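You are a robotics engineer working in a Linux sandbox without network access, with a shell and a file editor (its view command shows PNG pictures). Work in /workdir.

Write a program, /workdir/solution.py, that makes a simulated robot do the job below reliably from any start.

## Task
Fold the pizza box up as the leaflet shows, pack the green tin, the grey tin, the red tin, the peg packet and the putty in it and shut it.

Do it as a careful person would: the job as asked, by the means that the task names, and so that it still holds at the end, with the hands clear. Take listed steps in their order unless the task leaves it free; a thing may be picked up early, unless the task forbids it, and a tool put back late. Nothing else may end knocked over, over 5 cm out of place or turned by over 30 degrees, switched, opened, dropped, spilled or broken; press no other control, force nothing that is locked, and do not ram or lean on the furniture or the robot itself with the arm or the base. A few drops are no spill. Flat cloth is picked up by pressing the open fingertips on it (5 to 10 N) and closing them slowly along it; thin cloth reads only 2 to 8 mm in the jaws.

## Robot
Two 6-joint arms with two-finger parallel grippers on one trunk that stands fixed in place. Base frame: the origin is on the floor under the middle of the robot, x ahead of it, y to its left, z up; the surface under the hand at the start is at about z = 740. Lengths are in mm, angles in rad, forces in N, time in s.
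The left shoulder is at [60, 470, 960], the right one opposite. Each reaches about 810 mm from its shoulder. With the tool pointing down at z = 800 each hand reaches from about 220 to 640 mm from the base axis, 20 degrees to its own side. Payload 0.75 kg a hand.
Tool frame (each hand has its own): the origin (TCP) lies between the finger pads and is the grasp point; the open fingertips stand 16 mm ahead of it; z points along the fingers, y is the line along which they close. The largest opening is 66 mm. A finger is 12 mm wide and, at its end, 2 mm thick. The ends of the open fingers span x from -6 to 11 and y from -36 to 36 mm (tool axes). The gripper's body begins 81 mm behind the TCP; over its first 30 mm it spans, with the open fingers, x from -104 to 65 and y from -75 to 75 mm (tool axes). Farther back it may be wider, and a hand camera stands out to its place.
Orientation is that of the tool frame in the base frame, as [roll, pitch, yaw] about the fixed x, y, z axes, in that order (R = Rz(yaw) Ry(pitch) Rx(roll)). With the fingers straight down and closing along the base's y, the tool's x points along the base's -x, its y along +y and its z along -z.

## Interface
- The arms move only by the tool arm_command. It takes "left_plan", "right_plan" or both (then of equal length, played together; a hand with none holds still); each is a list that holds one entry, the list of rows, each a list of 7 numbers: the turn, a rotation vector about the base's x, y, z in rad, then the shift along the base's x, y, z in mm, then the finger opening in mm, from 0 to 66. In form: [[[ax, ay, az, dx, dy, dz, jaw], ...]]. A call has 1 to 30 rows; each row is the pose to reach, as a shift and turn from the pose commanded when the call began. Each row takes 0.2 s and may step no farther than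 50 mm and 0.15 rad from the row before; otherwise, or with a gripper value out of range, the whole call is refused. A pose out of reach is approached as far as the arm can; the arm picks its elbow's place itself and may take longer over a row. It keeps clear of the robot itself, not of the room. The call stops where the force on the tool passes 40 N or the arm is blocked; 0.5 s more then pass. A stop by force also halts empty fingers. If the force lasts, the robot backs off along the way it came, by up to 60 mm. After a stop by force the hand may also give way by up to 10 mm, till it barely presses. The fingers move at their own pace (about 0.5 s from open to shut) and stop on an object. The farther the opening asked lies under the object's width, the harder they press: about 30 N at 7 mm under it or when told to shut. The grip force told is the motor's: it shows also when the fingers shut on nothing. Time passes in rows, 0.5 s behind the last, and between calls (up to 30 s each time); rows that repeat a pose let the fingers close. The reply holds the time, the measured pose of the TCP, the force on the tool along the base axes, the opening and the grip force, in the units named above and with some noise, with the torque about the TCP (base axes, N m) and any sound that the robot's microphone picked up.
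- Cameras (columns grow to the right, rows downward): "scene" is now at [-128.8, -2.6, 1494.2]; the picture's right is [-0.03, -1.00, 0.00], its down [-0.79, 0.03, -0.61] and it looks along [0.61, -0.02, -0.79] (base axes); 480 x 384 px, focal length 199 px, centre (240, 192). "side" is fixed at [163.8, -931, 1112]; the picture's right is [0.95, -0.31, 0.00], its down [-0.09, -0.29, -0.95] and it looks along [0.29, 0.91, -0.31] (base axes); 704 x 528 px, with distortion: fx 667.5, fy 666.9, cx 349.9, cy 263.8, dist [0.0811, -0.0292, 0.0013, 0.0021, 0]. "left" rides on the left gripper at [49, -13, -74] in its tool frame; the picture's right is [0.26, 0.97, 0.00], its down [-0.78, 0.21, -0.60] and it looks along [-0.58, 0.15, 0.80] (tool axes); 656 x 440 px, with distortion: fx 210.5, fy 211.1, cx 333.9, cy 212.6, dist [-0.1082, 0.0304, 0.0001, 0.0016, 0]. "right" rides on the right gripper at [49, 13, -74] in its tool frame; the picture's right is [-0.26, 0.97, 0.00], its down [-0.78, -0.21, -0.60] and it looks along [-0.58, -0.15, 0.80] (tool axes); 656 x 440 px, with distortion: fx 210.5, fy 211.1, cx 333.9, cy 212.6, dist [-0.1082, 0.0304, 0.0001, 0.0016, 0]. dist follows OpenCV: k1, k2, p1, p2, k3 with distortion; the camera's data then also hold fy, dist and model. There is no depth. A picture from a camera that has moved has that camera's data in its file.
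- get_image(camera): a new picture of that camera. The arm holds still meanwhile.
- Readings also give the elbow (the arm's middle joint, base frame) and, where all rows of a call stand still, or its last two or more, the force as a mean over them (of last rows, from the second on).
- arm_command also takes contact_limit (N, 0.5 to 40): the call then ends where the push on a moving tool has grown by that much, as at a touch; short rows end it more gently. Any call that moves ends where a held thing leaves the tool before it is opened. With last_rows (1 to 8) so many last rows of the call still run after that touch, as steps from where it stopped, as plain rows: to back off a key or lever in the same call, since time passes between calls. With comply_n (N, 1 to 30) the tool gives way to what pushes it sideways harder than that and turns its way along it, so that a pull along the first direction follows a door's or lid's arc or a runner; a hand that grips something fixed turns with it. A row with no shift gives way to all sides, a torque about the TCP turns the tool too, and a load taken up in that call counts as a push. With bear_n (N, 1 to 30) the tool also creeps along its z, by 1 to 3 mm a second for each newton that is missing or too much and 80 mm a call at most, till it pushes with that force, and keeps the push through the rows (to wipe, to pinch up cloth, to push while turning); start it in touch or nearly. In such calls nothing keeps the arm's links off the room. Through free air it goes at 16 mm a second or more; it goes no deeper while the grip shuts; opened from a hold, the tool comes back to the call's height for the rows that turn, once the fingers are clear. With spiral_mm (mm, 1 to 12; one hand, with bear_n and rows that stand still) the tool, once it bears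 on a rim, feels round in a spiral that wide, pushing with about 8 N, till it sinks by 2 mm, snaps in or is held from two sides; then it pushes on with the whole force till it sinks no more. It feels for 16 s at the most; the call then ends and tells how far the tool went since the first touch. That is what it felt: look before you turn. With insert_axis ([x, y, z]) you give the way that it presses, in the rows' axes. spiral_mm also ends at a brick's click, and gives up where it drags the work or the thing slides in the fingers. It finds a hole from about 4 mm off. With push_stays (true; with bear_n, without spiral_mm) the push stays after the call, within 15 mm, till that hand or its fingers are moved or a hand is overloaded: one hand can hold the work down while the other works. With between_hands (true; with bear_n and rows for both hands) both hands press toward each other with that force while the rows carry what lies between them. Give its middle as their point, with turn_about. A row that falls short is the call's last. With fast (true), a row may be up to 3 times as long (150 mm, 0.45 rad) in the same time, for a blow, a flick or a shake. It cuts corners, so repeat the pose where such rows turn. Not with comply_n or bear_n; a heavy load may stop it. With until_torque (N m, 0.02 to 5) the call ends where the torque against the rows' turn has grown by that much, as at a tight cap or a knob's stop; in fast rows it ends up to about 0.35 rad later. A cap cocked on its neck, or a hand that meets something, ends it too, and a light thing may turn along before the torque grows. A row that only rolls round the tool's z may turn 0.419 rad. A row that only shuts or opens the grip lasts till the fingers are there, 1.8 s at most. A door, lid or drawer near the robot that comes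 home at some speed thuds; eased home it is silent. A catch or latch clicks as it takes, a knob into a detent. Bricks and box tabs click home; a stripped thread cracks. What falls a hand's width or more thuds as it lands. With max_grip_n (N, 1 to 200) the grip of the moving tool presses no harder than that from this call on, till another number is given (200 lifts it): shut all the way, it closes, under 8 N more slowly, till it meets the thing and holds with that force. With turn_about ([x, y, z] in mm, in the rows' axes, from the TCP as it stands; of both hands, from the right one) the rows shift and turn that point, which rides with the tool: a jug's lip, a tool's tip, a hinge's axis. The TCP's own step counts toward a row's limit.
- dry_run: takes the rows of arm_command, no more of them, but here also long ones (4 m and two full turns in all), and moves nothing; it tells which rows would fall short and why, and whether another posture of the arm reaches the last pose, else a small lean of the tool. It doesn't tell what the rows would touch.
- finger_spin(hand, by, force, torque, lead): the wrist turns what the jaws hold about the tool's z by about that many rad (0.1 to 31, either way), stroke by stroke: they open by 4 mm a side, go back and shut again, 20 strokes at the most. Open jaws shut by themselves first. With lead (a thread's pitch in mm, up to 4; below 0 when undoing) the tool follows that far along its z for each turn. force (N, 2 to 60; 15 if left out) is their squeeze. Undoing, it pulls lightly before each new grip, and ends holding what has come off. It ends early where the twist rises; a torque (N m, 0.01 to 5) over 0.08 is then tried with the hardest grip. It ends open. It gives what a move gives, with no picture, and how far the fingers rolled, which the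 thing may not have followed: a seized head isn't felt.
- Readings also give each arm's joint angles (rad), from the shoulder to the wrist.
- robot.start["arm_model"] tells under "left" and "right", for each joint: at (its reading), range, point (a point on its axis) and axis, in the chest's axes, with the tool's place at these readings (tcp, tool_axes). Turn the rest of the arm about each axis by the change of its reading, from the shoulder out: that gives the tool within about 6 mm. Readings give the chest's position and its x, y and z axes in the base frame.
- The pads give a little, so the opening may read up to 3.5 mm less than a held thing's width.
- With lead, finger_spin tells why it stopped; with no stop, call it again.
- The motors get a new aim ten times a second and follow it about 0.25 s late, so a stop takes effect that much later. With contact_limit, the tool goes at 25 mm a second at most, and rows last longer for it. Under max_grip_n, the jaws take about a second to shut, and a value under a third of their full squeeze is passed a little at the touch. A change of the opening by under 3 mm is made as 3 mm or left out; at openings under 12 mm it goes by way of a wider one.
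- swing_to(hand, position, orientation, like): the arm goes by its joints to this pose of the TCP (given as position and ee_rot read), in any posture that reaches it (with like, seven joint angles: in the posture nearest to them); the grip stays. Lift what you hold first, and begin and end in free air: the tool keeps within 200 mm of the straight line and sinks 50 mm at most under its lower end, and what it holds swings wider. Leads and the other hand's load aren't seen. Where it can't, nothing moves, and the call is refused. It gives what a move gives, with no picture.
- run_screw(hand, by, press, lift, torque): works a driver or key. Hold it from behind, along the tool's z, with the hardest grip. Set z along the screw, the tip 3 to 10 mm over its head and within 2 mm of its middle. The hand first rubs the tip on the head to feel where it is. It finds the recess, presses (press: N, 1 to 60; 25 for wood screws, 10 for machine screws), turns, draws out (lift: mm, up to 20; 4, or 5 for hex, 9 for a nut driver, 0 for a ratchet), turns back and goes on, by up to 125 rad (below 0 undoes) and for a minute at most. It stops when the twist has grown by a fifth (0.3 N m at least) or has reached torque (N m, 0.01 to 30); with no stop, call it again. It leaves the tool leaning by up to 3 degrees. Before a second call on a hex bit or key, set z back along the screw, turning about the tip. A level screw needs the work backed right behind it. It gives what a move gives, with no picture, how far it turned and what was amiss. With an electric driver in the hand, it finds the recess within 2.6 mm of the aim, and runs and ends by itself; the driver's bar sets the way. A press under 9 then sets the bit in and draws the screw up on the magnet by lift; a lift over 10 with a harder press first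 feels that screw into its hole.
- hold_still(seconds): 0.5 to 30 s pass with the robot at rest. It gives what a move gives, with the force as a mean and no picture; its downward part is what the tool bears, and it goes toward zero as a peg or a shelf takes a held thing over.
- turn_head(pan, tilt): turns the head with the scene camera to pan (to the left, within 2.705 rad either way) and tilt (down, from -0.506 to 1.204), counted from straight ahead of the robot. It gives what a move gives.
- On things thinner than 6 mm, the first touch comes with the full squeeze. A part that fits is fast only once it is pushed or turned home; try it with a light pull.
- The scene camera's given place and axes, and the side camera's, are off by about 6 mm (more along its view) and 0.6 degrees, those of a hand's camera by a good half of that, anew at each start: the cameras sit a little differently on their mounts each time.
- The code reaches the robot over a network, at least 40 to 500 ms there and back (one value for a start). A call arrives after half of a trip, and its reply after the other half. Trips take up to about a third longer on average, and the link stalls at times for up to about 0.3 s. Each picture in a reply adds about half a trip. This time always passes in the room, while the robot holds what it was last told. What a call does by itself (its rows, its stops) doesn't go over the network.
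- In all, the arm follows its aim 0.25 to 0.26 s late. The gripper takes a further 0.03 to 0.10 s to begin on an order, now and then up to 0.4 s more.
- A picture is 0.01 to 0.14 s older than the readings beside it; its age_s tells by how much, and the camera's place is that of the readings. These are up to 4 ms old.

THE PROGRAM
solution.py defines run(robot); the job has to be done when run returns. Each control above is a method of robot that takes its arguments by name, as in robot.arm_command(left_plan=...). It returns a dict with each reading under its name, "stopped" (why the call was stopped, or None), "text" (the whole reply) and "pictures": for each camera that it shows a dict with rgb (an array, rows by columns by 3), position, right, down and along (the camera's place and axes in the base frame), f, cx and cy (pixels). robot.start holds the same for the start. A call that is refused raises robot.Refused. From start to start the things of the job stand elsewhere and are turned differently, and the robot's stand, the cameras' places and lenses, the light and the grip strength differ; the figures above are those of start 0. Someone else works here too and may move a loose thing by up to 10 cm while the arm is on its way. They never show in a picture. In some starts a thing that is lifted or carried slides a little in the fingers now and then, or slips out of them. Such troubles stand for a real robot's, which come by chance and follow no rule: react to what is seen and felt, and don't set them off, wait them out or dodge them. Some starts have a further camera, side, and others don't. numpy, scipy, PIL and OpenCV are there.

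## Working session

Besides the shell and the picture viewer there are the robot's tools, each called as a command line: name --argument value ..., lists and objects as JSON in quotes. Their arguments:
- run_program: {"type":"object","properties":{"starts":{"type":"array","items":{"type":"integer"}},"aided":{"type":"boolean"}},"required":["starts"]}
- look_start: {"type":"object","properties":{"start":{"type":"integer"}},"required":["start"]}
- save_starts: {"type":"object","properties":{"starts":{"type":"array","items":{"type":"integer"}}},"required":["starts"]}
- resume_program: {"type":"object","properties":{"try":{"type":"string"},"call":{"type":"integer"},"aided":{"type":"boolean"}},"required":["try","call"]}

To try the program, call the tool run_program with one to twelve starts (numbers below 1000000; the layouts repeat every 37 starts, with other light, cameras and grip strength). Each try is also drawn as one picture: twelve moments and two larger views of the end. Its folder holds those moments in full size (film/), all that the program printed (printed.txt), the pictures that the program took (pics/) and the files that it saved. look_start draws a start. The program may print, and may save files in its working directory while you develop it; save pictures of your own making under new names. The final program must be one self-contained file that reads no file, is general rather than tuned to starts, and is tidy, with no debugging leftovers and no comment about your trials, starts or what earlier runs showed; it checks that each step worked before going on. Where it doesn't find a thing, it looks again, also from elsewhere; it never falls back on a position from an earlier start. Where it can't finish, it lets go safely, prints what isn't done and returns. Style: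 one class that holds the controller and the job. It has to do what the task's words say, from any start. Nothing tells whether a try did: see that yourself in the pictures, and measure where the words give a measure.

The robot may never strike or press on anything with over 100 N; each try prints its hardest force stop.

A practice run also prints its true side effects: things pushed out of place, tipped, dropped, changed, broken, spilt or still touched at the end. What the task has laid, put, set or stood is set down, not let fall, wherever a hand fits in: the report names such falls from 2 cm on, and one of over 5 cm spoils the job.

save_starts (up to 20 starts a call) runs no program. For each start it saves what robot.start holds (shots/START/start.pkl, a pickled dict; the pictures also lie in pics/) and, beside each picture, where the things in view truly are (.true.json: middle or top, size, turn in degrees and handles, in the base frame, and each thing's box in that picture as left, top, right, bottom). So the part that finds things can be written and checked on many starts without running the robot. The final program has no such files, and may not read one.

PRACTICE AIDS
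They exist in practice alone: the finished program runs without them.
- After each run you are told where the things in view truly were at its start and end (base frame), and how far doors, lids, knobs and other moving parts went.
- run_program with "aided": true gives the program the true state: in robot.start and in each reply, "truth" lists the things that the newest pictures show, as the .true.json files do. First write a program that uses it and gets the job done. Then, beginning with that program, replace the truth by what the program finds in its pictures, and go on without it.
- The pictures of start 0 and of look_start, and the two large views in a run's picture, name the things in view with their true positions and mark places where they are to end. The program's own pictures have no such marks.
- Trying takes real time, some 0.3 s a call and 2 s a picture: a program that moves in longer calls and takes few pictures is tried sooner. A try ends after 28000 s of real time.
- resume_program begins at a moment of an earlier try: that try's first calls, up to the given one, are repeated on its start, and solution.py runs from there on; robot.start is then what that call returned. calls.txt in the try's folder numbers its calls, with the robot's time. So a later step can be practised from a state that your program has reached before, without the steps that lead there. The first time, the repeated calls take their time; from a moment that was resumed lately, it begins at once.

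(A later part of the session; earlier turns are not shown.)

```bash
cd /workdir && cat runs/064_start48/out.txt | cut -c1-220 | tail -150
```

```text
== STEP 0 finding the blank
frame offset [ 7.2 -0.1 -0.4]
[30] calibrated [ 69 100  99  89  87  87  91  96  53  90  98  92  66  93  91  96  98 100] | box=328 127 741 y-15 t0
CHECKPOINT 0 call 31 t 44.8 real 82
== STEP 1 laying the blank out
[37] spot green tin [506.5  32.5   0. ] 1.24 err [ 1.  -1.1  0. ] z 752 tilt 0 |
[37] spot grey tin [702.8 250.    0. ] 0.77 err [-4.4 -2.1  0. ] z 752 tilt 0 |
[37] spot red tin [559.   78.8   0. ] 1.20 err [ 0.2 -1.5  0. ] z 752 tilt 0 |
[37] spot peg packet [612.6 232.    1.7] 1.00 err [ 1.6  0.2 -0.2] z 749 tilt 0 |
[37] spot putty [480.6 -85.8   1.5] 1.00 err [ 2.  -2.6  3.2] z 750 tilt 0 |
[37] plan putty [480.6 -85.8   1.5] right lean (0, 0) w 34.0 to [ 574. -220.    1.] cost 37 |
[39] glance [479.7 -84.5   1.4] 0.94 err [ 1.1 -1.3 -0.2] z 750 tilt 0 |
[41] took R [ 196.6 -166.4    4.4] e[ 1.1 -1.1 -0.1] g33 f[0 0 4] |
[43] set R [ 324.3 -268.2   16.4] e[ 1.8  2.6 12.9] g33 f[-2 -1 15] |
[46] glance [ 577.4 -216.5    1. ] 0.94 err [ 1.8 -0.6  0. ] z 750 tilt 0 |
[46] plan red tin [559.   78.8   0. ] left lean (-25, 0) w 33.0 to [574. 170.   1.] cost 61 |
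[48] glance [559.  80.   0.] 1.13 err [ 0.2 -0.2  0. ] z 752 tilt 0 |
[50] took L [232.1  10.7   6.3] e[ 0.8 -0.7 -0.4] g32 f[-3  2  2] |
[52] set L [224.1 105.4   8.6] e[ 1.2 -0.9  2.8] g32 f[-6  5  5] |
[55] glance [574.  168.8   1. ] 1.12 err [-0.5 -0.3  0. ] z 752 tilt 0 |
[55] plan green tin [506.5  32.5   0. ] left lean (-20, 0) w 33.0 to [574.   95.    0.5] cost 71 |
[57] glance [505.2  33.8   0. ] 1.14 err [-0.2  0.1  0. ] z 752 tilt 0 |
[59] took L [193.5 -50.    9.5] e[ 1.8 -3.7  3.2] g32 f[ 1 -1  3] |
[61] set L [244.7  31.1   9.7] e[ 2.6 -1.7  4.3] g32 f[-3  0  4] |
[64] glance [574.   93.8   0.5] 1.00 err [-0.9  0.7  0. ] z 752 tilt 0 |
[67] spot green tin [575.2  93.8   0. ] 1.21 err [0.3 0.7 0. ] z 752 tilt 0 |
[67] spot grey tin [701.5 250.    0. ] 0.76 err [-5.6 -2.1  0. ] z 752 tilt 0 |
[67] spot red tin [572.8 167.5   0. ] 1.03 err [-1.8 -1.6  0. ] z 752 tilt 0 |
[67] spot peg packet [612.6 232.1   1.7] 1.00 err [1.7 0.2 0.5] z 749 tilt 0 |
[67] spot putty [ 577.8 -216.1    1. ] 0.99 err [ 2.1 -0.2  0. ] z 750 tilt 0 |
[70] fit 0.88 [335.  126.9 -15.4] err [-0.2  0.   0. ] 
[72] dragged L [-0.4 54.   3.5] e[ 0.3 -2.1  0.5] g0 f[ 8 -8  0] R [  67.  -218.1    3.2] e[ 0.3 -1.1  0. ] g0 f[-8 -3  8] | box=379 8 741 y-7 t0
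[76] fit 0.91 [385.8   7.3  -7. ] err [ 0.6 -0.3  0.5] 
[78] dragged L [-4.2 65.7  3.3] e[ 1.  -2.3  0.5] g0 f[ 9 -8  2] R [  59.7 -206.1    3.5] e[ 1.3 -0.1 -0.1] g0 f[-9 -4 10] | box=390 -9 741 y-1 t0
[82] fit 0.94 [396.3  -9.7  -0.8] err [ 0.2 -0.1 -0.4] 
[85] spot green tin [574.   92.5   0. ] 1.27 err [-0.9 -0.6  0. ] z 752 tilt 0 | box=390 -9 741 y0 t0
[85] spot grey tin [701.5 250.    0. ] 0.78 err [-5.6 -2.1  0. ] z 752 tilt 0 |
[85] spot red tin [574.  167.5   0. ] 1.09 err [-0.5 -1.6  0. ] z 752 tilt 0 |
[85] spot peg packet [612.6 231.8   1.7] 1.00 err [ 1.6 -0.   1. ] z 749 tilt 0 |
[85] spot putty [ 577.4 -216.     1. ] 0.99 err [ 1.8 -0.1 -1.1] z 750 tilt 0 |
CHECKPOINT 1 call 86 t 162.9 real 260
== STEP 2 the far side
  !! call 90 stopped: stopped in row 8 (left hand): the force on the tool passed its limit at 40 N (the readings are from after the stop); the commanded pose is now the measured one
[94] lifted R [37.  21.5 14.3] e[-67.5  32.5 -17.7] g65 f[10 10 -5] L [ 2.7 31.2  4.7] e[-0.  -0.4  0.8] g0 f[-8  0 28] | box=386 -8 741 y-2 t0
Trouble with the far side: the fingertip slid off the far side
[100] fit 0.94 [393.3  -9.2  -2.1] err [ 0.1 -0.6  0.3] 
[104] lifted R [103.3 -14.6  35. ] e[-1.2 -3.6  3. ] g66 f[21  0  0] L [ 3.4 30.4  4.7] e[ 0.6 -1.2  0.8] g0 f[-9  0 29] | FS=33 box=385 -9 741 y-2 t0 front=0.7
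[107] 75 R [ 76.9 -13.   48.3] e[ 3.3 -2.  -0.1] g66 f[12  6 -3] | FS=72
[109] 135 L [ 3.8 30.4  4.6] e[ 1.  -1.2  0.7] g0 f[-8 -1 28] R [ 44.4 -14.2  31.9] e[ 3.6 -1.1  1.8] g37 f[ 8  0 12] | FBE=-28 FFE=-28 FS=146 box=386 -9 741 y-3 t0 front=0
[114] fit 0.83 [392.7  -9.   -2.8] err [ 0.5 -0.4  0.6] FFE=0(-13) FS=88(87)
CHECKPOINT 2 call 115 t 246.0 real 383
== STEP 3 the near side
[119] lifted R [-106.1  -12.3   27.9] e[-1.6 -1.3 -4.2] g66 f[-22  -3  -2] L [-2.3 32.2  5.1] e[0.4 0.6 1.2] g0 f[10  0 30] | FFE=-13 FS=87 NS=24 box=387 -8 741 y-2 t0
[122] 75 R [-89.8 -11.1  41.2] e[-16.1  -0.1  -7.3] g66 f[-12  -8   3] | NS=54
[124] 135 L [-2.5 32.2  5.1] e[0.2 0.6 1.2] g0 f[ 9  0 30] R [-42.6 -10.4  31.5] e[-1.8  2.7  1.4] g38 f[-11  -4   9] | NBE=-20 NFE=-20 NS=143
[129] fit 0.78 [394.1  -8.6  -2.1] err [ 1.  -0.1  0.4] FFE=0(-12) NFE=0(-8) NS=87(85)
CHECKPOINT 3 call 130 t 298.0 real 462
== STEP 4 the far front ear
[133] pinch far front ear L [101.4 128.3  34.6] e[-0.5  0.4 -1.4] g2 f[ 4 -2  4] | FBE=-12 FFE=-14 FS=89 NBE=-8 NS=85
[135] pinch far front ear L [72.6 59.6 34.7] e[-2.  -2.4 -1.3] g2 f[-10   8   0] | FFE=149 FS=90
[141] fit 0.84 [393.8  -9.2  -2. ] err [ 0.6 -0.6  0.5] FFE=98(89) NFE=0(-8)
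CHECKPOINT 4 call 142 t 337.5 real 521
== STEP 5 the near front ear
[146] pinch near front ear L [-103.4  126.9   36.1] e[-0.8 -1.   0.1] g2 f[ 1 -1  5] | FS=87 NFE=-15 box=388 -8 741 y-2 t0
[148] pinch near front ear L [-73.2  62.5  36.7] e[2.1 0.4 0.7] g2 f[-4  8  3] | FFE=89 NFE=149 NS=89
[154] fit 0.88 [394.  -9.  -2.] err [-0.1 -0.4  0.5] FFE=98(88) NFE=95(89) NS=88(86)
CHECKPOINT 5 call 155 t 381.1 real 580
== STEP 6 the front wall
[160] under L [  5.5 187.    3.5] e[0.5 0.2 1.2] g40 f[-3  8 -2] | NFE=89 NS=86
[161] 90 L [  1.8  79.4 112. ] e[-3.2 -2.9  1.2] g39 f[-6  5  1] | front=4.1 top=2.2
[162] rest L [  4.3 189.6  69.6] e[-0.7 -0.9 -0. ] g39 f[ 6 -4 -2] | inner=-1.5
[164] pinch inner wall L [  6.3 165.   54.7] e[ 1.3 -0.2 -1.4] g0 f[-2  2  2] |
Trouble with the front wall: the inner wall isn't between the fingers
[170] fit 0.89 [394.2  -8.6  -2.1] err [ 0.1 -0.1  0.3] FFE=99(88) front=5(4) NFE=95(89) NS=88(86)
[172] dragged L [-5.6 66.6  3.4] e[ 0.1 -1.8  0.7] g0 f[ 9 -8  2] R [  57.9 -210.3    3.8] e[ 2.4 -4.2  0.1] g0 f[ 6  6 -1] | FFE=88 NS=85 box=388 -24 742 y0 t0 front=4.6 top=2.4
[176] fit 0.91 [393.6 -26.4   0.1] err [0.6 0.1 0.5] FFE=99(88) NFE=95(89)
[181] under L [  5.6 185.6   4. ] e[ 0.6 -1.2  1.7] g40 f[-4  8 -2] | box=387 -25 741 y0 t0 front=2.2 inner=0 top=3.2
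[182] 90 L [  3.5  81.3 110.9] e[-1.5 -1.   0.2] g39 f[-6  9  2] | FFE=89 front=81 inner=7 top=12
[183] rest L [  4.3 190.5  69.1] e[-0.7 -0.  -0.6] g39 f[ 5 -4 -3] | front=38 inner=1.4 top=5
[185] pinch inner wall L [  6.1 164.9  56. ] e[ 1.1 -0.3 -0.1] g2 f[-5  3  3] | front=36 inner=1.7
[186] creased L [  6.4 126.   77.6] e[ 1.4 -0.8  4.5] g2 f[-4  6  4] | front=52 inner=27 top=20
[187] up L [ 6.3 93.9 88.2] e[ 1.3  3.6 -0.4] g2 f[-9 13  0] | front=84 inner=11 top=8
[188] over 15 L [ 6.5 70.1 88.5] e[1.5 0.4 1.4] g31 f[ 7 -8 -1] | FFE=90 NFE=90 front=90 inner=13 top=9
[189] over 35 L [ 6.2 60.3 85. ] e[1.2 0.9 1.7] g31 f[ 7 -6  1] | NFE=91 front=91 inner=22 top=18
[190] over 60 L [ 6.6 51.1 76.2] e[1.6 1.1 2.2] g31 f[ 6 -5  3] | FFE=91 NFE=92 inner=26 top=38
[191] over 85 L [ 6.3 46.4 64.7] e[1.3 0.4 3.1] g30 f[ 6 -6  3] | FFE=92 NFE=95 NS=86 top=61
[192] open L [ 5.5 86.8 60.6] e[ 0.5 -3.  -0.3] g64 f[ 8 -9  0] | FFE=89 NFE=90 NS=87 front=86 inner=21 top=74
[193] pliers L [ 2.7 82.7 14.4] e[-2.3 -3.3 -1.6] g40 f[ 1 -3  5] | FFE=90 FS=90 NS=90 front=89 inner=52 top=97
[194] squeezed L [ 2.8 86.  14. ] e[-2.2 -0.  -2. ] g23 f[ 0 -2 11] | FS=89 NS=89 front=91 inner=75 top=87
[195] squeezed L [ 2.9 86.7 14.5] e[-2.1 -5.3  0.5] g22 f[-6  6  4] | inner=78 top=85
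[196] squeezed L [ 3.  87.9 14.6] e[-2.  -4.1  0.6] g24 f[-8 11  6] | FFE=92 NFE=92 inner=81 top=82
[203] fit 0.69 [394.5 -10.1  -0.2] err [ 0.4 15.4  0.3] inner=100(63) top=80(50) FFE=99(88) front=84(52) NFE=95(88)
[203] fit 0.84 [394.7 -24.9  -0.2] err [0.7 0.7 0.2] inner=100(63) top=78(50) FFE=99(88) front=54(52) NFE=95(88)
Trouble with the front wall: the front stands at only 54 degrees
[209] fit 0.83 [394.9 -24.9  -0.3] err [0.9 0.6 0.1] inner=100(63) top=77(50) FFE=99(88) front=53(52) NFE=95(88)
[214] under L [  1.3 174.7   5.6] e[ -3.7 -12.1   3.3] g39 f[-1  2 -2] | FFE=88 FS=87 NFE=88 NS=86 box=389 -25 741 y0 t0 front=52 inner=63 top=50
[215] 90 L [  2.1  79.5 111.2] e[-2.9 -2.7  0.5] g39 f[-6  6  0] |
[216] rest L [  4.8 189.9  71. ] e[-0.2 -0.7  1.3] g39 f[ 6 -4 -3] |
[218] pinch inner wall L [  5.7 165.8  55.9] e[ 0.7  0.6 -0.2] g0 f[-4  2  2] | box=388 -25 741 y0 t0
Trouble with the front wall: the inner wall isn't between the fingers
[224] fit 0.84 [396.2 -24.   -0.4] err [1.1 0.6 0. ] inner=99(63) top=75(50) FFE=99(88) front=54(52) NFE=95(88)
[229] under L [  0.2 175.7   4.4] e[ -4.8 -11.1   2.1] g39 f[-1  2 -3] | box=389 -24 741 y0 t0
[230] 90 L [  3.9  79.6 111.2] e[-1.1 -2.7  0.5] g39 f[-5  6  1] |
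[231] rest L [  5.1 189.9  70.3] e[ 0.1 -0.7  0.6] g39 f[ 6 -4 -3] |
[233] pinch inner wall L [  4.5 164.8  54.3] e[-0.5 -0.4 -1.8] g0 f[-5  3  2] |
Trouble with the front wall: the inner wall isn't between the fingers
[239] fit 0.84 [395.8 -23.4  -0.4] err [ 0.8  1.2 -0. ] inner=99(63) top=74(50) FFE=99(88) front=53(52) NFE=95(88)
  !! call 240 stopped: stopped in row 20 (left hand): the force on the tool passed its limit at 40 N (the readings are from after the stop); the commanded pose is now the measured one
Trouble with the front wall: stopped in row 20 (left hand): the force on the tool passed its limit at 40 N (the readings are from after the stop); the commanded pose is now the measured one
[248] fit 0.84 [399.3 -28.2  -0.4] err [ 1.3  1.3 -0. ] inner=99(63) top=72(51) FFE=99(89) NFE=95(89)
  !! call 249 stopped: stopped in row 20 (left hand): the force on the tool passed its limit at 40 N (the readings are from after the stop); the commanded pose is now the measured one
Trouble with the front wall: stopped in row 20 (left hand): the force on the tool passed its limit at 40 N (the readings are from after the stop); the commanded pose is now the measured one
FAILED 6 the front wall
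[255] end | FFE=89 NFE=89 box=397 -34 741 y0 t0 top=49
real 923
```

```bash
cd /workdir && cat src/40_job.py src/90_main.py
```

```text
    # ------------------------------------------------------------ folding
    def drag_blank(self):
        """Slide the blank under two fingertips. The wrists lean outward, so that they don't jam."""
        paths = {}
        for hand, spot in zip(HANDS, ((0, 70, 2), (60, -205, 2))):
            track = [apply(on_table(place), spot) for place in np.linspace(self.place, self.goal, 6)]
            lean = turn_deg(np.cross(UP, track[0] - self.arms[hand].shoulder), 22) @ tool()
            push = 3.5 * unit(track[-1] - track[0]) - 5.5 * UP
            paths[hand] = [stop(point, self.reachable(hand, pose(lean, point))[:3, :3], 0, force, UP)
                           for point, force in [(track[0] + 8 * UP, 0 * UP), (track[0], -4 * UP)]
                           + [(point, push) for point in track]]
        self.travel({hand: path[0] for hand, path in paths.items()}, BASE)
        self.move(paths, 45, BASE)

    def drag_box(self):
        """Slide the box by its front wall."""
        self.travel({"left": stop((0, EAR_V, 14), tool(), 30)})
        self.grip("left", 0)
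        self.check_pinch("left", "front wall")
        self.move({"left": [carried(on_table(self.goal), stop((0, EAR_V, 14), tool(), 0, -UP))]}, 45, BASE)
        self.grip("left", 30)

    def straighten(self, shift=15.0, degrees=5.0):
        """Slide the box to its working place, unless it is within these bounds of it."""
        for patience in (1, 1, 1.2, 1.4, 1.6, 2):
            error = (self.goal - self.place) / patience
            if np.hypot(*error[:2]) < shift and abs(error[2]) < np.radians(degrees):
                return
            (self.drag_box if self.angles["inner"] > 70 else self.drag_blank)()
            self.place = self.place + 0.9 * (self.goal - self.place)
            self.dbg("dragged", "left", "right")
            self.move({hand: [self.raised(hand, 0), self.raised(hand, 20)] for hand in HANDS}, 50)
            self.locate()
        raise Setback("the box doesn't slide into place")

    def begin_fold(self, *creases):
        self.straighten()
        self.loose = creases

    def check_fold(self, name, least):
        """Look at the box, and make sure that a crease stays folded by at least this angle."""
        self.locate(*self.loose)
        if self.angles[name] < least:
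            raise Setback(f"the {name} stands at only {self.angles[name]:.0f} degrees")

    def check_pinch(self, hand, name):
        self.dbg("pinch " + name, hand)
        if not 0.8 < self.gap(hand) < 12:
            raise Setback(f"the {name} isn't between the fingers")

    def on_flap(self, crease, out, radius, angle, rotation, jaw=0.0, inward=0.0, onward=0.0, sink=0.0):
        """The outer fingertip on an arc about a crease, pushing toward the crease and along the arc."""
        radial, along = cos(angle) * out + sin(angle) * UP, cos(angle) * UP - sin(angle) * out
        return stop(crease + radius * radial - sink * UP, rotation, jaw,
                    onward * along - inward * radial, out)

    def pry_up(self, hand, name, arc, width, inward, onward):
        """Press a fingertip against the edge of a panel that lies flat and lift it by friction,
        so far that it no longer springs back to the table."""
        self.move({hand: [arc(width + 9, 0, 0, -2), arc(width, 0, 2, -2.5), arc(width, 0, 7, -2.5)]}, 20)
        self.move({hand: [arc(width - 1, angle, inward * a, onward * b) for angle, a, b in (
            (0, 1, -0.1), (10, 1, 0.75), (20, 0.95, 1), (31, 0.9, 1))]}, 45)
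        self.dbg("lifted", "right", "left")
        if np.hypot(*self.lag(hand)[:2]) > 9:
            raise Setback(f"the fingertip slid off the {name}")
        self.move({hand: [arc(width - 1, 24, inward / 2, onward / 3), arc(width - 1, 14, 2, -1),
                          arc(width + 7, 14), arc(width + 11, 14), arc(width + 9, 0, sink=-4)]}, 60)

    def fold_side(self, s):
        out = np.array([s, 0.0, 0.0])
        crease = np.array([s * SIDE_U, -20.0, 0.0])
        holder, lifter = tool(-90 - 20 * s, -12 * s, 28), turn_deg(UP, -8 * s) @ tool(90, 6 * s, -32)
        spot = (5 * s, 36)

        def arc(radius, angle, inward=0.0, onward=0.0, sink=1.0, jaw=OPEN):
            return self.on_flap(crease, out, radius, angle, lifter, jaw, inward, onward, sink)

        name = "far side" if s > 0 else "near side"
        self.begin_fold(name)
        start = max(0, self.angles[name] - 18)
        self.travel({"left": stop([*spot, 10], holder, finger=UP), "right": arc(62, start, sink=-8)})
        self.hold_down("left", spot, holder, (9 * s, 0), 27)
        if self.angles[name] < 6:
            self.pry_up("right", name, arc, 53, 21, 9.5)
        self.move({"right": [arc(62, start, 0, -2), arc(53, start, 1, -2), arc(53, start, 6, -2)]}, 20)
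        self.move({"right": [arc(53, max(a, start), n, 3, sink=9) for a, n in ((20, 7), (32, 6), (45, 5), (60, 3), (75, 1))]}, 40)
        self.dbg("75", "right")
        self.move({"right": [arc(43, a, 0, f, jaw=36) for a, f in ((90, 3), (110, 3), (130, 3), (142, 9))]}, 40)
        self.robot.hold_still(seconds=15)
        self.dbg("135", "left", "right")
        self.move({"right": [arc(43, a, jaw=36) for a in (135, 110, 85, 72)] + [arc(85, 80, jaw=36)]}, 50)
        self.angles[name] = 84
        self.let_up("left")
        self.check_fold(name, 84 if start < 50 else 82)

    def fold_ear(self, s, hand):
        e, other = HANDS[hand], "left" if hand == "right" else "right"
        side = "far" if s > 0 else "near"
        name = f"{side} {'front' if e > 0 else 'back'} ear"
        holder, spot = (tool(0, 0, -27), (-12 * s, -75)) if e > 0 else (tool(), (25 - 25 * s, EAR_V, 10))

        def at(angle, jaw, height=36):
            spin = turn_deg(UP, s * e * angle)
            crease = (s * (SIDE_U + 33 * cos(self.angles[side + " side"])), e * EAR_V, height)
            return stop(crease + spin @ (0, e * 36, 0), spin @ tool(-90 * s * e), jaw)
        self.begin_fold(name)
        if e < 0:
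            self.travel({hand: at(-15, 50), other: stop(spot, holder, 36)})
            self.grip(other, 0)
            self.move({other: [stop(spot, holder, 0, (0, 0, -15))]})
        else:
            self.travel({hand: at(-15, 50), other: stop([*spot, 10], holder, finger=UP)})
            self.hold_down(other, spot, holder, force=20)
        self.grip(hand, 0)
        self.check_pinch(hand, name)
        self.move({hand: [at(angle, 0) for angle in range(0, 151, 15)]}, 80)
        self.check_pinch(hand, name)
        self.robot.hold_still(seconds=8)
        self.move({hand: [at(angle, 0) for angle in (130, 110, 90)] + [at(88, 24), at(88, 24, 80)]}, 80)
        self.angles[name] = 85
        if e < 0:
            self.move({other: [self.raised(other, 0)]})
            self.grip(other, 36)
        self.let_up(other)
        self.check_fold(name, 50)

    def fold_front(self):
        out = np.array([0.0, 1.0, 0.0])
        foot, top = np.array([5.0, WALL_V, 0]), np.array([5.0, EAR_V, WALL_H + CARD / 2])
        holder, spot = tool(0, -5, -38), (-25, -40)

        def arc(radius, angle, inward=0.0, onward=0.0, sink=0.5, lean=35):
            return self.on_flap(foot, out, radius, angle, tool(0, 0, lean), 40, inward, onward, sink)

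        def over(angle, lean, jaw, onward, radius=45):
            return self.on_flap(top, out, radius, 90 + angle, tool(0, 0, lean), jaw, 0, onward)
        self.begin_fold("front")
        self.travel({"right": stop([*spot, 10], holder, finger=UP), "left": arc(120, 0, sink=-9, lean=8)})
        self.hold_down("right", spot, holder, (0, 2), 26)
        meet = [arc(119, 0, 0, -1, lean=8), arc(110, 0, 3, -1.5, lean=8), arc(110, 0, 6, -1.5, lean=8)]
        self.move({"left": meet}, 20)
        self.move({"left": [arc(109, 7, 8, 1.2, 0, 8), arc(108, 16, 8, 2, 0, 8), arc(116, 15, lean=8),
                            arc(122, 10, lean=8), arc(119, 0, sink=-4, lean=8)]}, 50)
        self.move({"left": meet}, 20)
        self.dbg("under", "left")
        self.move({"left": [arc(109, 3, 5, 0.5, 0, 25), arc(108, 9, 5, 1, 0, 35)] + [arc(r, a, n, f, 1, lean) for r, a, n, f, lean in (
            (107, 20, 5, 2.5, 35), (106, 33, 4, 3.5, 33), (106, 45, 3, 2.5, 30), (106, 60, 2, 2, 28), (104, 75, 1, 2, 26), (103, 88, 0, 2, 26))]}, 50)
        self.dbg("90", "left")
        self.move({"left": [arc(r, a, lean=35) for r, a in ((107, 70), (110, 50), (112, 32), (125, 28))]}, 70)
        self.dbg("rest", "left")

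        def held(wall, inner, jaw=0.0, reach=35):
            along = [cos(angle) * out + sin(angle) * UP for angle in (wall, inner)]
            return stop(foot + CARD / 2 * UP + WALL_H * along[0] + reach * along[1], tool(0, 0, 90 - inner), jaw)
        self.move({"left": [held(35, 44, 50, 72), held(35, 44, 50)]}, 60)
        if self.grip("left", 0) < 0.8:  # a fingertip can catch in the gap beside the table
            self.goal = np.maximum(self.goal - (3, 12, 0), WORK_PLACE - (9, 36, 0))
        self.check_pinch("left", "inner wall")
        self.move({"left": [held(45, inner) for inner in (65, 85, 102)]}, 60)
        self.dbg("creased", "left")
        self.move({"left": [held(wall, 102) for wall in (60, 75, 89)]}, 50)
        self.dbg("up", "left")
        for a, f in ((15, 1), (35, 3), (60, 5), (85, 5)):
            self.move({"left": [over(a, a / 5, 30, f, 33)]}, 40)
            self.dbg("over %d" % a, "left")

        def pliers(v, w, jaw, lean, down):
            return stop((5, v, w), tool(0, 0, lean), jaw, (0, -1.5 * (jaw > 50), -down), -out)
        self.move({"left": [over(85, 17, 0, 5, 33), pliers(58, 57, 0, -7, 5), pliers(58, 57, 64, -7, 5)]}, 30)
        self.dbg("open", "left")
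        self.move({"left": [pliers(v, w, jaw, -6, 5) for v, w, jaw in ((59, 45, 60), (64, 34, 52), (68, 27, 42))]
                   + [stop((5, 86, 16), tool(0, 0, -4), 39, (0, 0, -4))]}, 30)
        self.dbg("pliers", "left")
        self.sounds = []
        self.seat_tabs()
        self.let_up("right")
        self.angles.update(front=90, top=80, inner=100)
        self.check_fold("front", 80)

    def seat_tabs(self):
        """Squeeze the double wall and lean the hand, so that one finger draws the tabs down."""
        self.grip("left", 0)
        for lean in (-7, -12, -16):
            self.dbg("squeezed", "left")
            if self.sounds.count("click") < 2:
                self.move({"left": [stop((5, 92, 14), tool(0, 0, lean), 0, (0, 0, -4))]}, 30)
        self.grip("left", 30)
        self.move({"left": [stop((5, EAR_V, w), tool(), jaw) for w, jaw in ((15, 34), (80, OPEN), (110, OPEN))]}, 60)

    def lock_front(self):
        def press(height, force=0.0):
            return stop((0, EAR_V - 1, height), tool(-90), OPEN, (0, 0, -force))
        if "click" not in self.sounds:
            self.travel({"left": stop((5, 90, 18), tool(), 39)})
            self.seat_tabs()
        self.travel({"left": press(WALL_H + 10)})
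        self.move({"left": [press(WALL_H + 2), press(WALL_H + 2, 27)]}, 30)
        self.robot.hold_still(seconds=6)
        self.dbg("pressed", "left")
        self.let_up("left")
        self.angles.update(top=90, inner=90)
        if "click" not in self.sounds:
            raise Setback("the tabs haven't clicked home")

    def on_panel(self, name, point, rotation, jaw=0.0, push=(0, 0, 0), **angles):
        """A waypoint given on the flat blank, carried along with a panel as it is folded."""
        return carried(panel_frames({**self.angles, **angles})[name], stop(point, rotation, jaw, push))

    def raise_back(self):
        def on_wall(tilt, jaw=0.0):
            tip = about(turn_deg((-1, 0, 0), tilt), np.array([0, WALL_V, 0]))
            return carried(tip, stop((0, EAR_V, 14), tool(), jaw))

        def on_end(back, lean, jaw=0.0, depth=28):
            held = self.on_panel("flap", (0, depth - FLAP_END_V, CARD / 2), DOWN, back=back, lid=0, flap=0)
            return stop(held.pose[:3, 3], tool(0, 0, -lean), jaw)
        self.begin_fold("back", "lid")
        self.travel({"left": on_wall(0, 36), "right": on_end(12, 60, OPEN, -45)})
        self.grip("left", 0)
        for tilt in (6, 10, 14):
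            self.move({"left": [on_wall(tilt)]}, 30)
            self.dbg("tilted", "left")
        self.move({"right": [on_end(14, 60, OPEN)]}, 80)
        self.dbg("round", "right")
        self.grip("right", 14)
        self.move({"left": [on_wall(0)]}, 30)
        self.grip("left", 36)
        self.dbg("down", "left", "right")
        holder, spot = tool(-90, 0, 25), (0, -35)
        self.travel({"left": stop([*spot, 10], holder, finger=UP)})
        self.hold_down("left", spot, holder)
        self.move({"right": [on_end(26, 62, 14)]}, 60)
        self.grip("right", 0)
        self.check_pinch("right", "flap")
        for back in (40, 55, 70, 88):
            self.move({"right": [on_end(back - 7, 97 - back), on_end(back, 90 - back)]}, 80)
            self.dbg("up", "right")
        self.robot.hold_still(seconds=8)
        self.move({"right": [on_end(back, 90 - back) for back in range(82, 51, -6)]}, 80)
        self.grip("right", 50)
        self.move({"right": [on_end(52, 38, 50, -20)]}, 80)
        self.angles.update(back=29, lid=-3, flap=-1)
        self.let_up("left")
        self.check_fold("back", 12)

    def hold_floor(self, waiting):
        """Press the floor down with the left hand, while the right one goes to a waypoint."""
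        holder, spot = tool(-90, 0, 25), (0, -35)
        self.travel({"left": stop([*spot, 10], holder, finger=UP), "right": waiting})
        self.hold_down("left", spot, holder)

    def fold_wing(self, s):
        name = "far wing" if s > 0 else "near wing"
        rotation = turn_deg(UP, 4 + 18 * s) @ tool(90 + 90 * s, 0, -90)

        def pinch(angle, jaw=0.0, v=-297):
            return self.on_panel(name, (s * (WING_U + 37.5 - s / 2), v, CARD / 2), rotation, jaw,
                                 (0, -2 * (jaw == 0), 0), **{name: angle})
        self.begin_fold(name, "back", "flap")
        start = self.angles[name]
        end = 158 if start < 70 else np.clip(158 + (92 - start) / SPRING_BACK, 158, 170)
        self.hold_floor(pinch(start, OPEN, -400))
        self.move({"right": [pinch(start, OPEN)]})
        self.grip("right", 0)
        self.check_pinch("right", name)
        self.move({"right": [pinch(angle) for angle in np.linspace(start, end, 14)]}, 70)
        self.dbg("turned", "right")
        self.robot.hold_still(seconds=10)
        self.move({"right": [pinch(angle) for angle in (135, 120, 105, 90)]}, 70)
        self.grip("right", 24)
        self.move({"right": [pinch(90, 24, -400)]})
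        self.angles[name] = 89
        self.let_up("left")
        self.check_fold(name, 88.5 if start < 70 else 86)

    def fold_flap(self):
        def pinch(flap, jaw=0.0, depth=27):
            return self.on_panel("flap", (0, depth - FLAP_END_V, CARD / 2), tool(0, 0, -90), jaw, flap=flap)
        self.begin_fold("flap", "back")
        self.hold_floor(pinch(0, OPEN, -30))
        self.move({"right": [pinch(0, OPEN)]})
        self.grip("right", 0)
        self.check_pinch("right", "flap")
        self.move({"right": [pinch(flap) for flap in range(0, 121, 12)]}, 70)
        self.dbg("turned", "right")
        self.robot.hold_still(seconds=8)
        self.move({"right": [pinch(flap) for flap in (105, 90, 72)]}, 70)
        self.grip("right", 40)
        self.move({"right": [pinch(72, 40, -40)]})
        self.angles["flap"] = 70
        self.let_up("left")
        self.check_fold("flap", 45)

    def shut(self):
        def behind(back, lid, reach, lean, jaw=0.0, force=0.0, gap=0.0):
            touch = self.on_panel("lid", (0, -TOP_V - reach, -gap), DOWN, 0, (0, 0, force), back=back, lid=lid)
            return stop(touch.pose[:3, 3], tool(0, 0, -lean), jaw, touch.push, (0, 1, 0))

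        def tuck(lid, flap, force=0.0):
            touch = self.on_panel("flap", (0, -FLAP_V - 26, 0), DOWN, 0, (0, 0, force), back=90, lid=lid, flap=flap)
            return stop(touch.pose[:3, 3], tool(0, 0, 50), 0, touch.push)

        def hook(v, w, force=0.0, jaw=20):
            return stop((0, v, w), tool(0, 0, 45), jaw, (0, 0, -force), (0, -1, 0))
        self.locate()
        self.begin_fold("lid", "back")
        back, lid = self.angles["back"], self.angles["lid"]
        self.travel({"left": hook(81, 62, jaw=36), "right": behind(back, lid, 215, 60, gap=20)})
        self.move({"left": [hook(82, 50, 0, 36), hook(84.5, 49, 2), hook(84.5, 49, 7)]}, 30)
        self.move({"right": [behind(back, lid, 165, 60, gap=20)]}, 80)
        rise = [(40, 0, 165, 62), (55, 0, 160, 62), (70, 0, 130, 58), (86, 0, 58, 50, OPEN, 1), (90, 15, 58, 45, OPEN, 5),
                (90, 30, 58, 38, OPEN, 5), (90, 45, 58, 34, OPEN, 5), (90, 56, 58, 33, OPEN, 4)]
        rise = [behind(max(a, back), max(b, lid), *rest) for a, b, *rest in rise]
        self.move({"right": rise}, 50)
        self.dbg("up", "left", "right")
        if self.lag("right")[1] < -7:
            self.move({"right": rise[::-1]}, 50)
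            self.angles.update(back=50, lid=20)
            raise Setback("a wing catches on the side")
        self.move({"left": [hook(84.5, 50, 0, 24), hook(90, 62, 0, 24), hook(128, 70, 0, 0), hook(122, 135, 0, 0)]}, 60)
        self.dbg("left away", "right")
        self.move({"right": [behind(90, 67, 58, 33, OPEN, 2)]}, 30)
        self.dbg("down", "right")
        for args in ((67, 60), (67, 75, 1), (67, 95, 2), (67, 118, 4)):
            self.move({"left": [tuck(*args)]}, 40)
            self.dbg("tuck", "left", "right")
        for lid, flap in ((74, 114), (81, 108)):
            self.move({"left": [tuck(lid, flap, 4)], "right": [behind(90, lid, 58, 31, OPEN, 8)]}, 30)
            self.dbg("in", "left", "right")
        self.move({"left": [stop((0, 130, 80), tool(0, 0, 50))]}, 40)
        self.dbg("left away", "right")
        self.move({"right": [behind(90, 91, 58, 30, OPEN, 12)]}, 30)
        self.dbg("home", "right")
        self.robot.hold_still(seconds=10)
        self.dbg("home", "right")
        self.let_up("right")
        self.move({"right": [self.raised("right", 130)]})
        self.dbg("free", "right")
        self.angles.update(back=88, lid=93, flap=87)
        self.check_fold("lid", 85)

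    # ------------------------------------------------------------ the job
    def lay_out(self):
        self.make_room()
        self.locate()
        self.straighten(8, 2)
        self.make_room()

    def steps(self):
        steps = [("finding the blank", self.survey), ("laying the blank out", self.lay_out)]
        sides = (("far", 1), ("near", -1))
        steps += [(f"the {side} side", partial(self.fold_side, s)) for side, s in sides]
        steps += [(f"the {side} front ear", partial(self.fold_ear, s, "left")) for side, s in sides]
        steps += [("the front wall", self.fold_front), ("locking the front wall", self.lock_front)]
        steps += [(f"the {side} back ear", partial(self.fold_ear, s, "right")) for side, s in sides]
        steps += [("the back wall", self.raise_back)]
        steps += [(f"the {side} wing", partial(self.fold_wing, s)) for side, s in sides]
        steps += [("the flap", self.fold_flap)]
        steps += [(f"packing the {name}", partial(self.pack, name)) for name in THINGS]
        return steps + [("shutting the lid", self.shut)]

    def attempt(self, title, step, tries=6):
        for retry in range(tries):
            try:
                if retry and step != self.survey:
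                    self.locate(*self.loose)
                self.loose = ()
                for arm in self.arms.values():
                    arm.most_push = MOST_PUSH
                step()
                return True
            except (Setback, self.robot.Refused) as trouble:
                print(f"Trouble with {title}: {trouble}")
                with suppress(Setback, self.robot.Refused):
                    self.let_go()
        return False

    def run(self):
        steps = self.steps()
        while steps and self.attempt(*steps[0]):
            steps.pop(0)
        print("Not done: " + ", ".join(title for title, _ in steps) if steps else "The box is packed and shut.")

def run(robot):
    PizzaBoxJob(robot).run()
```

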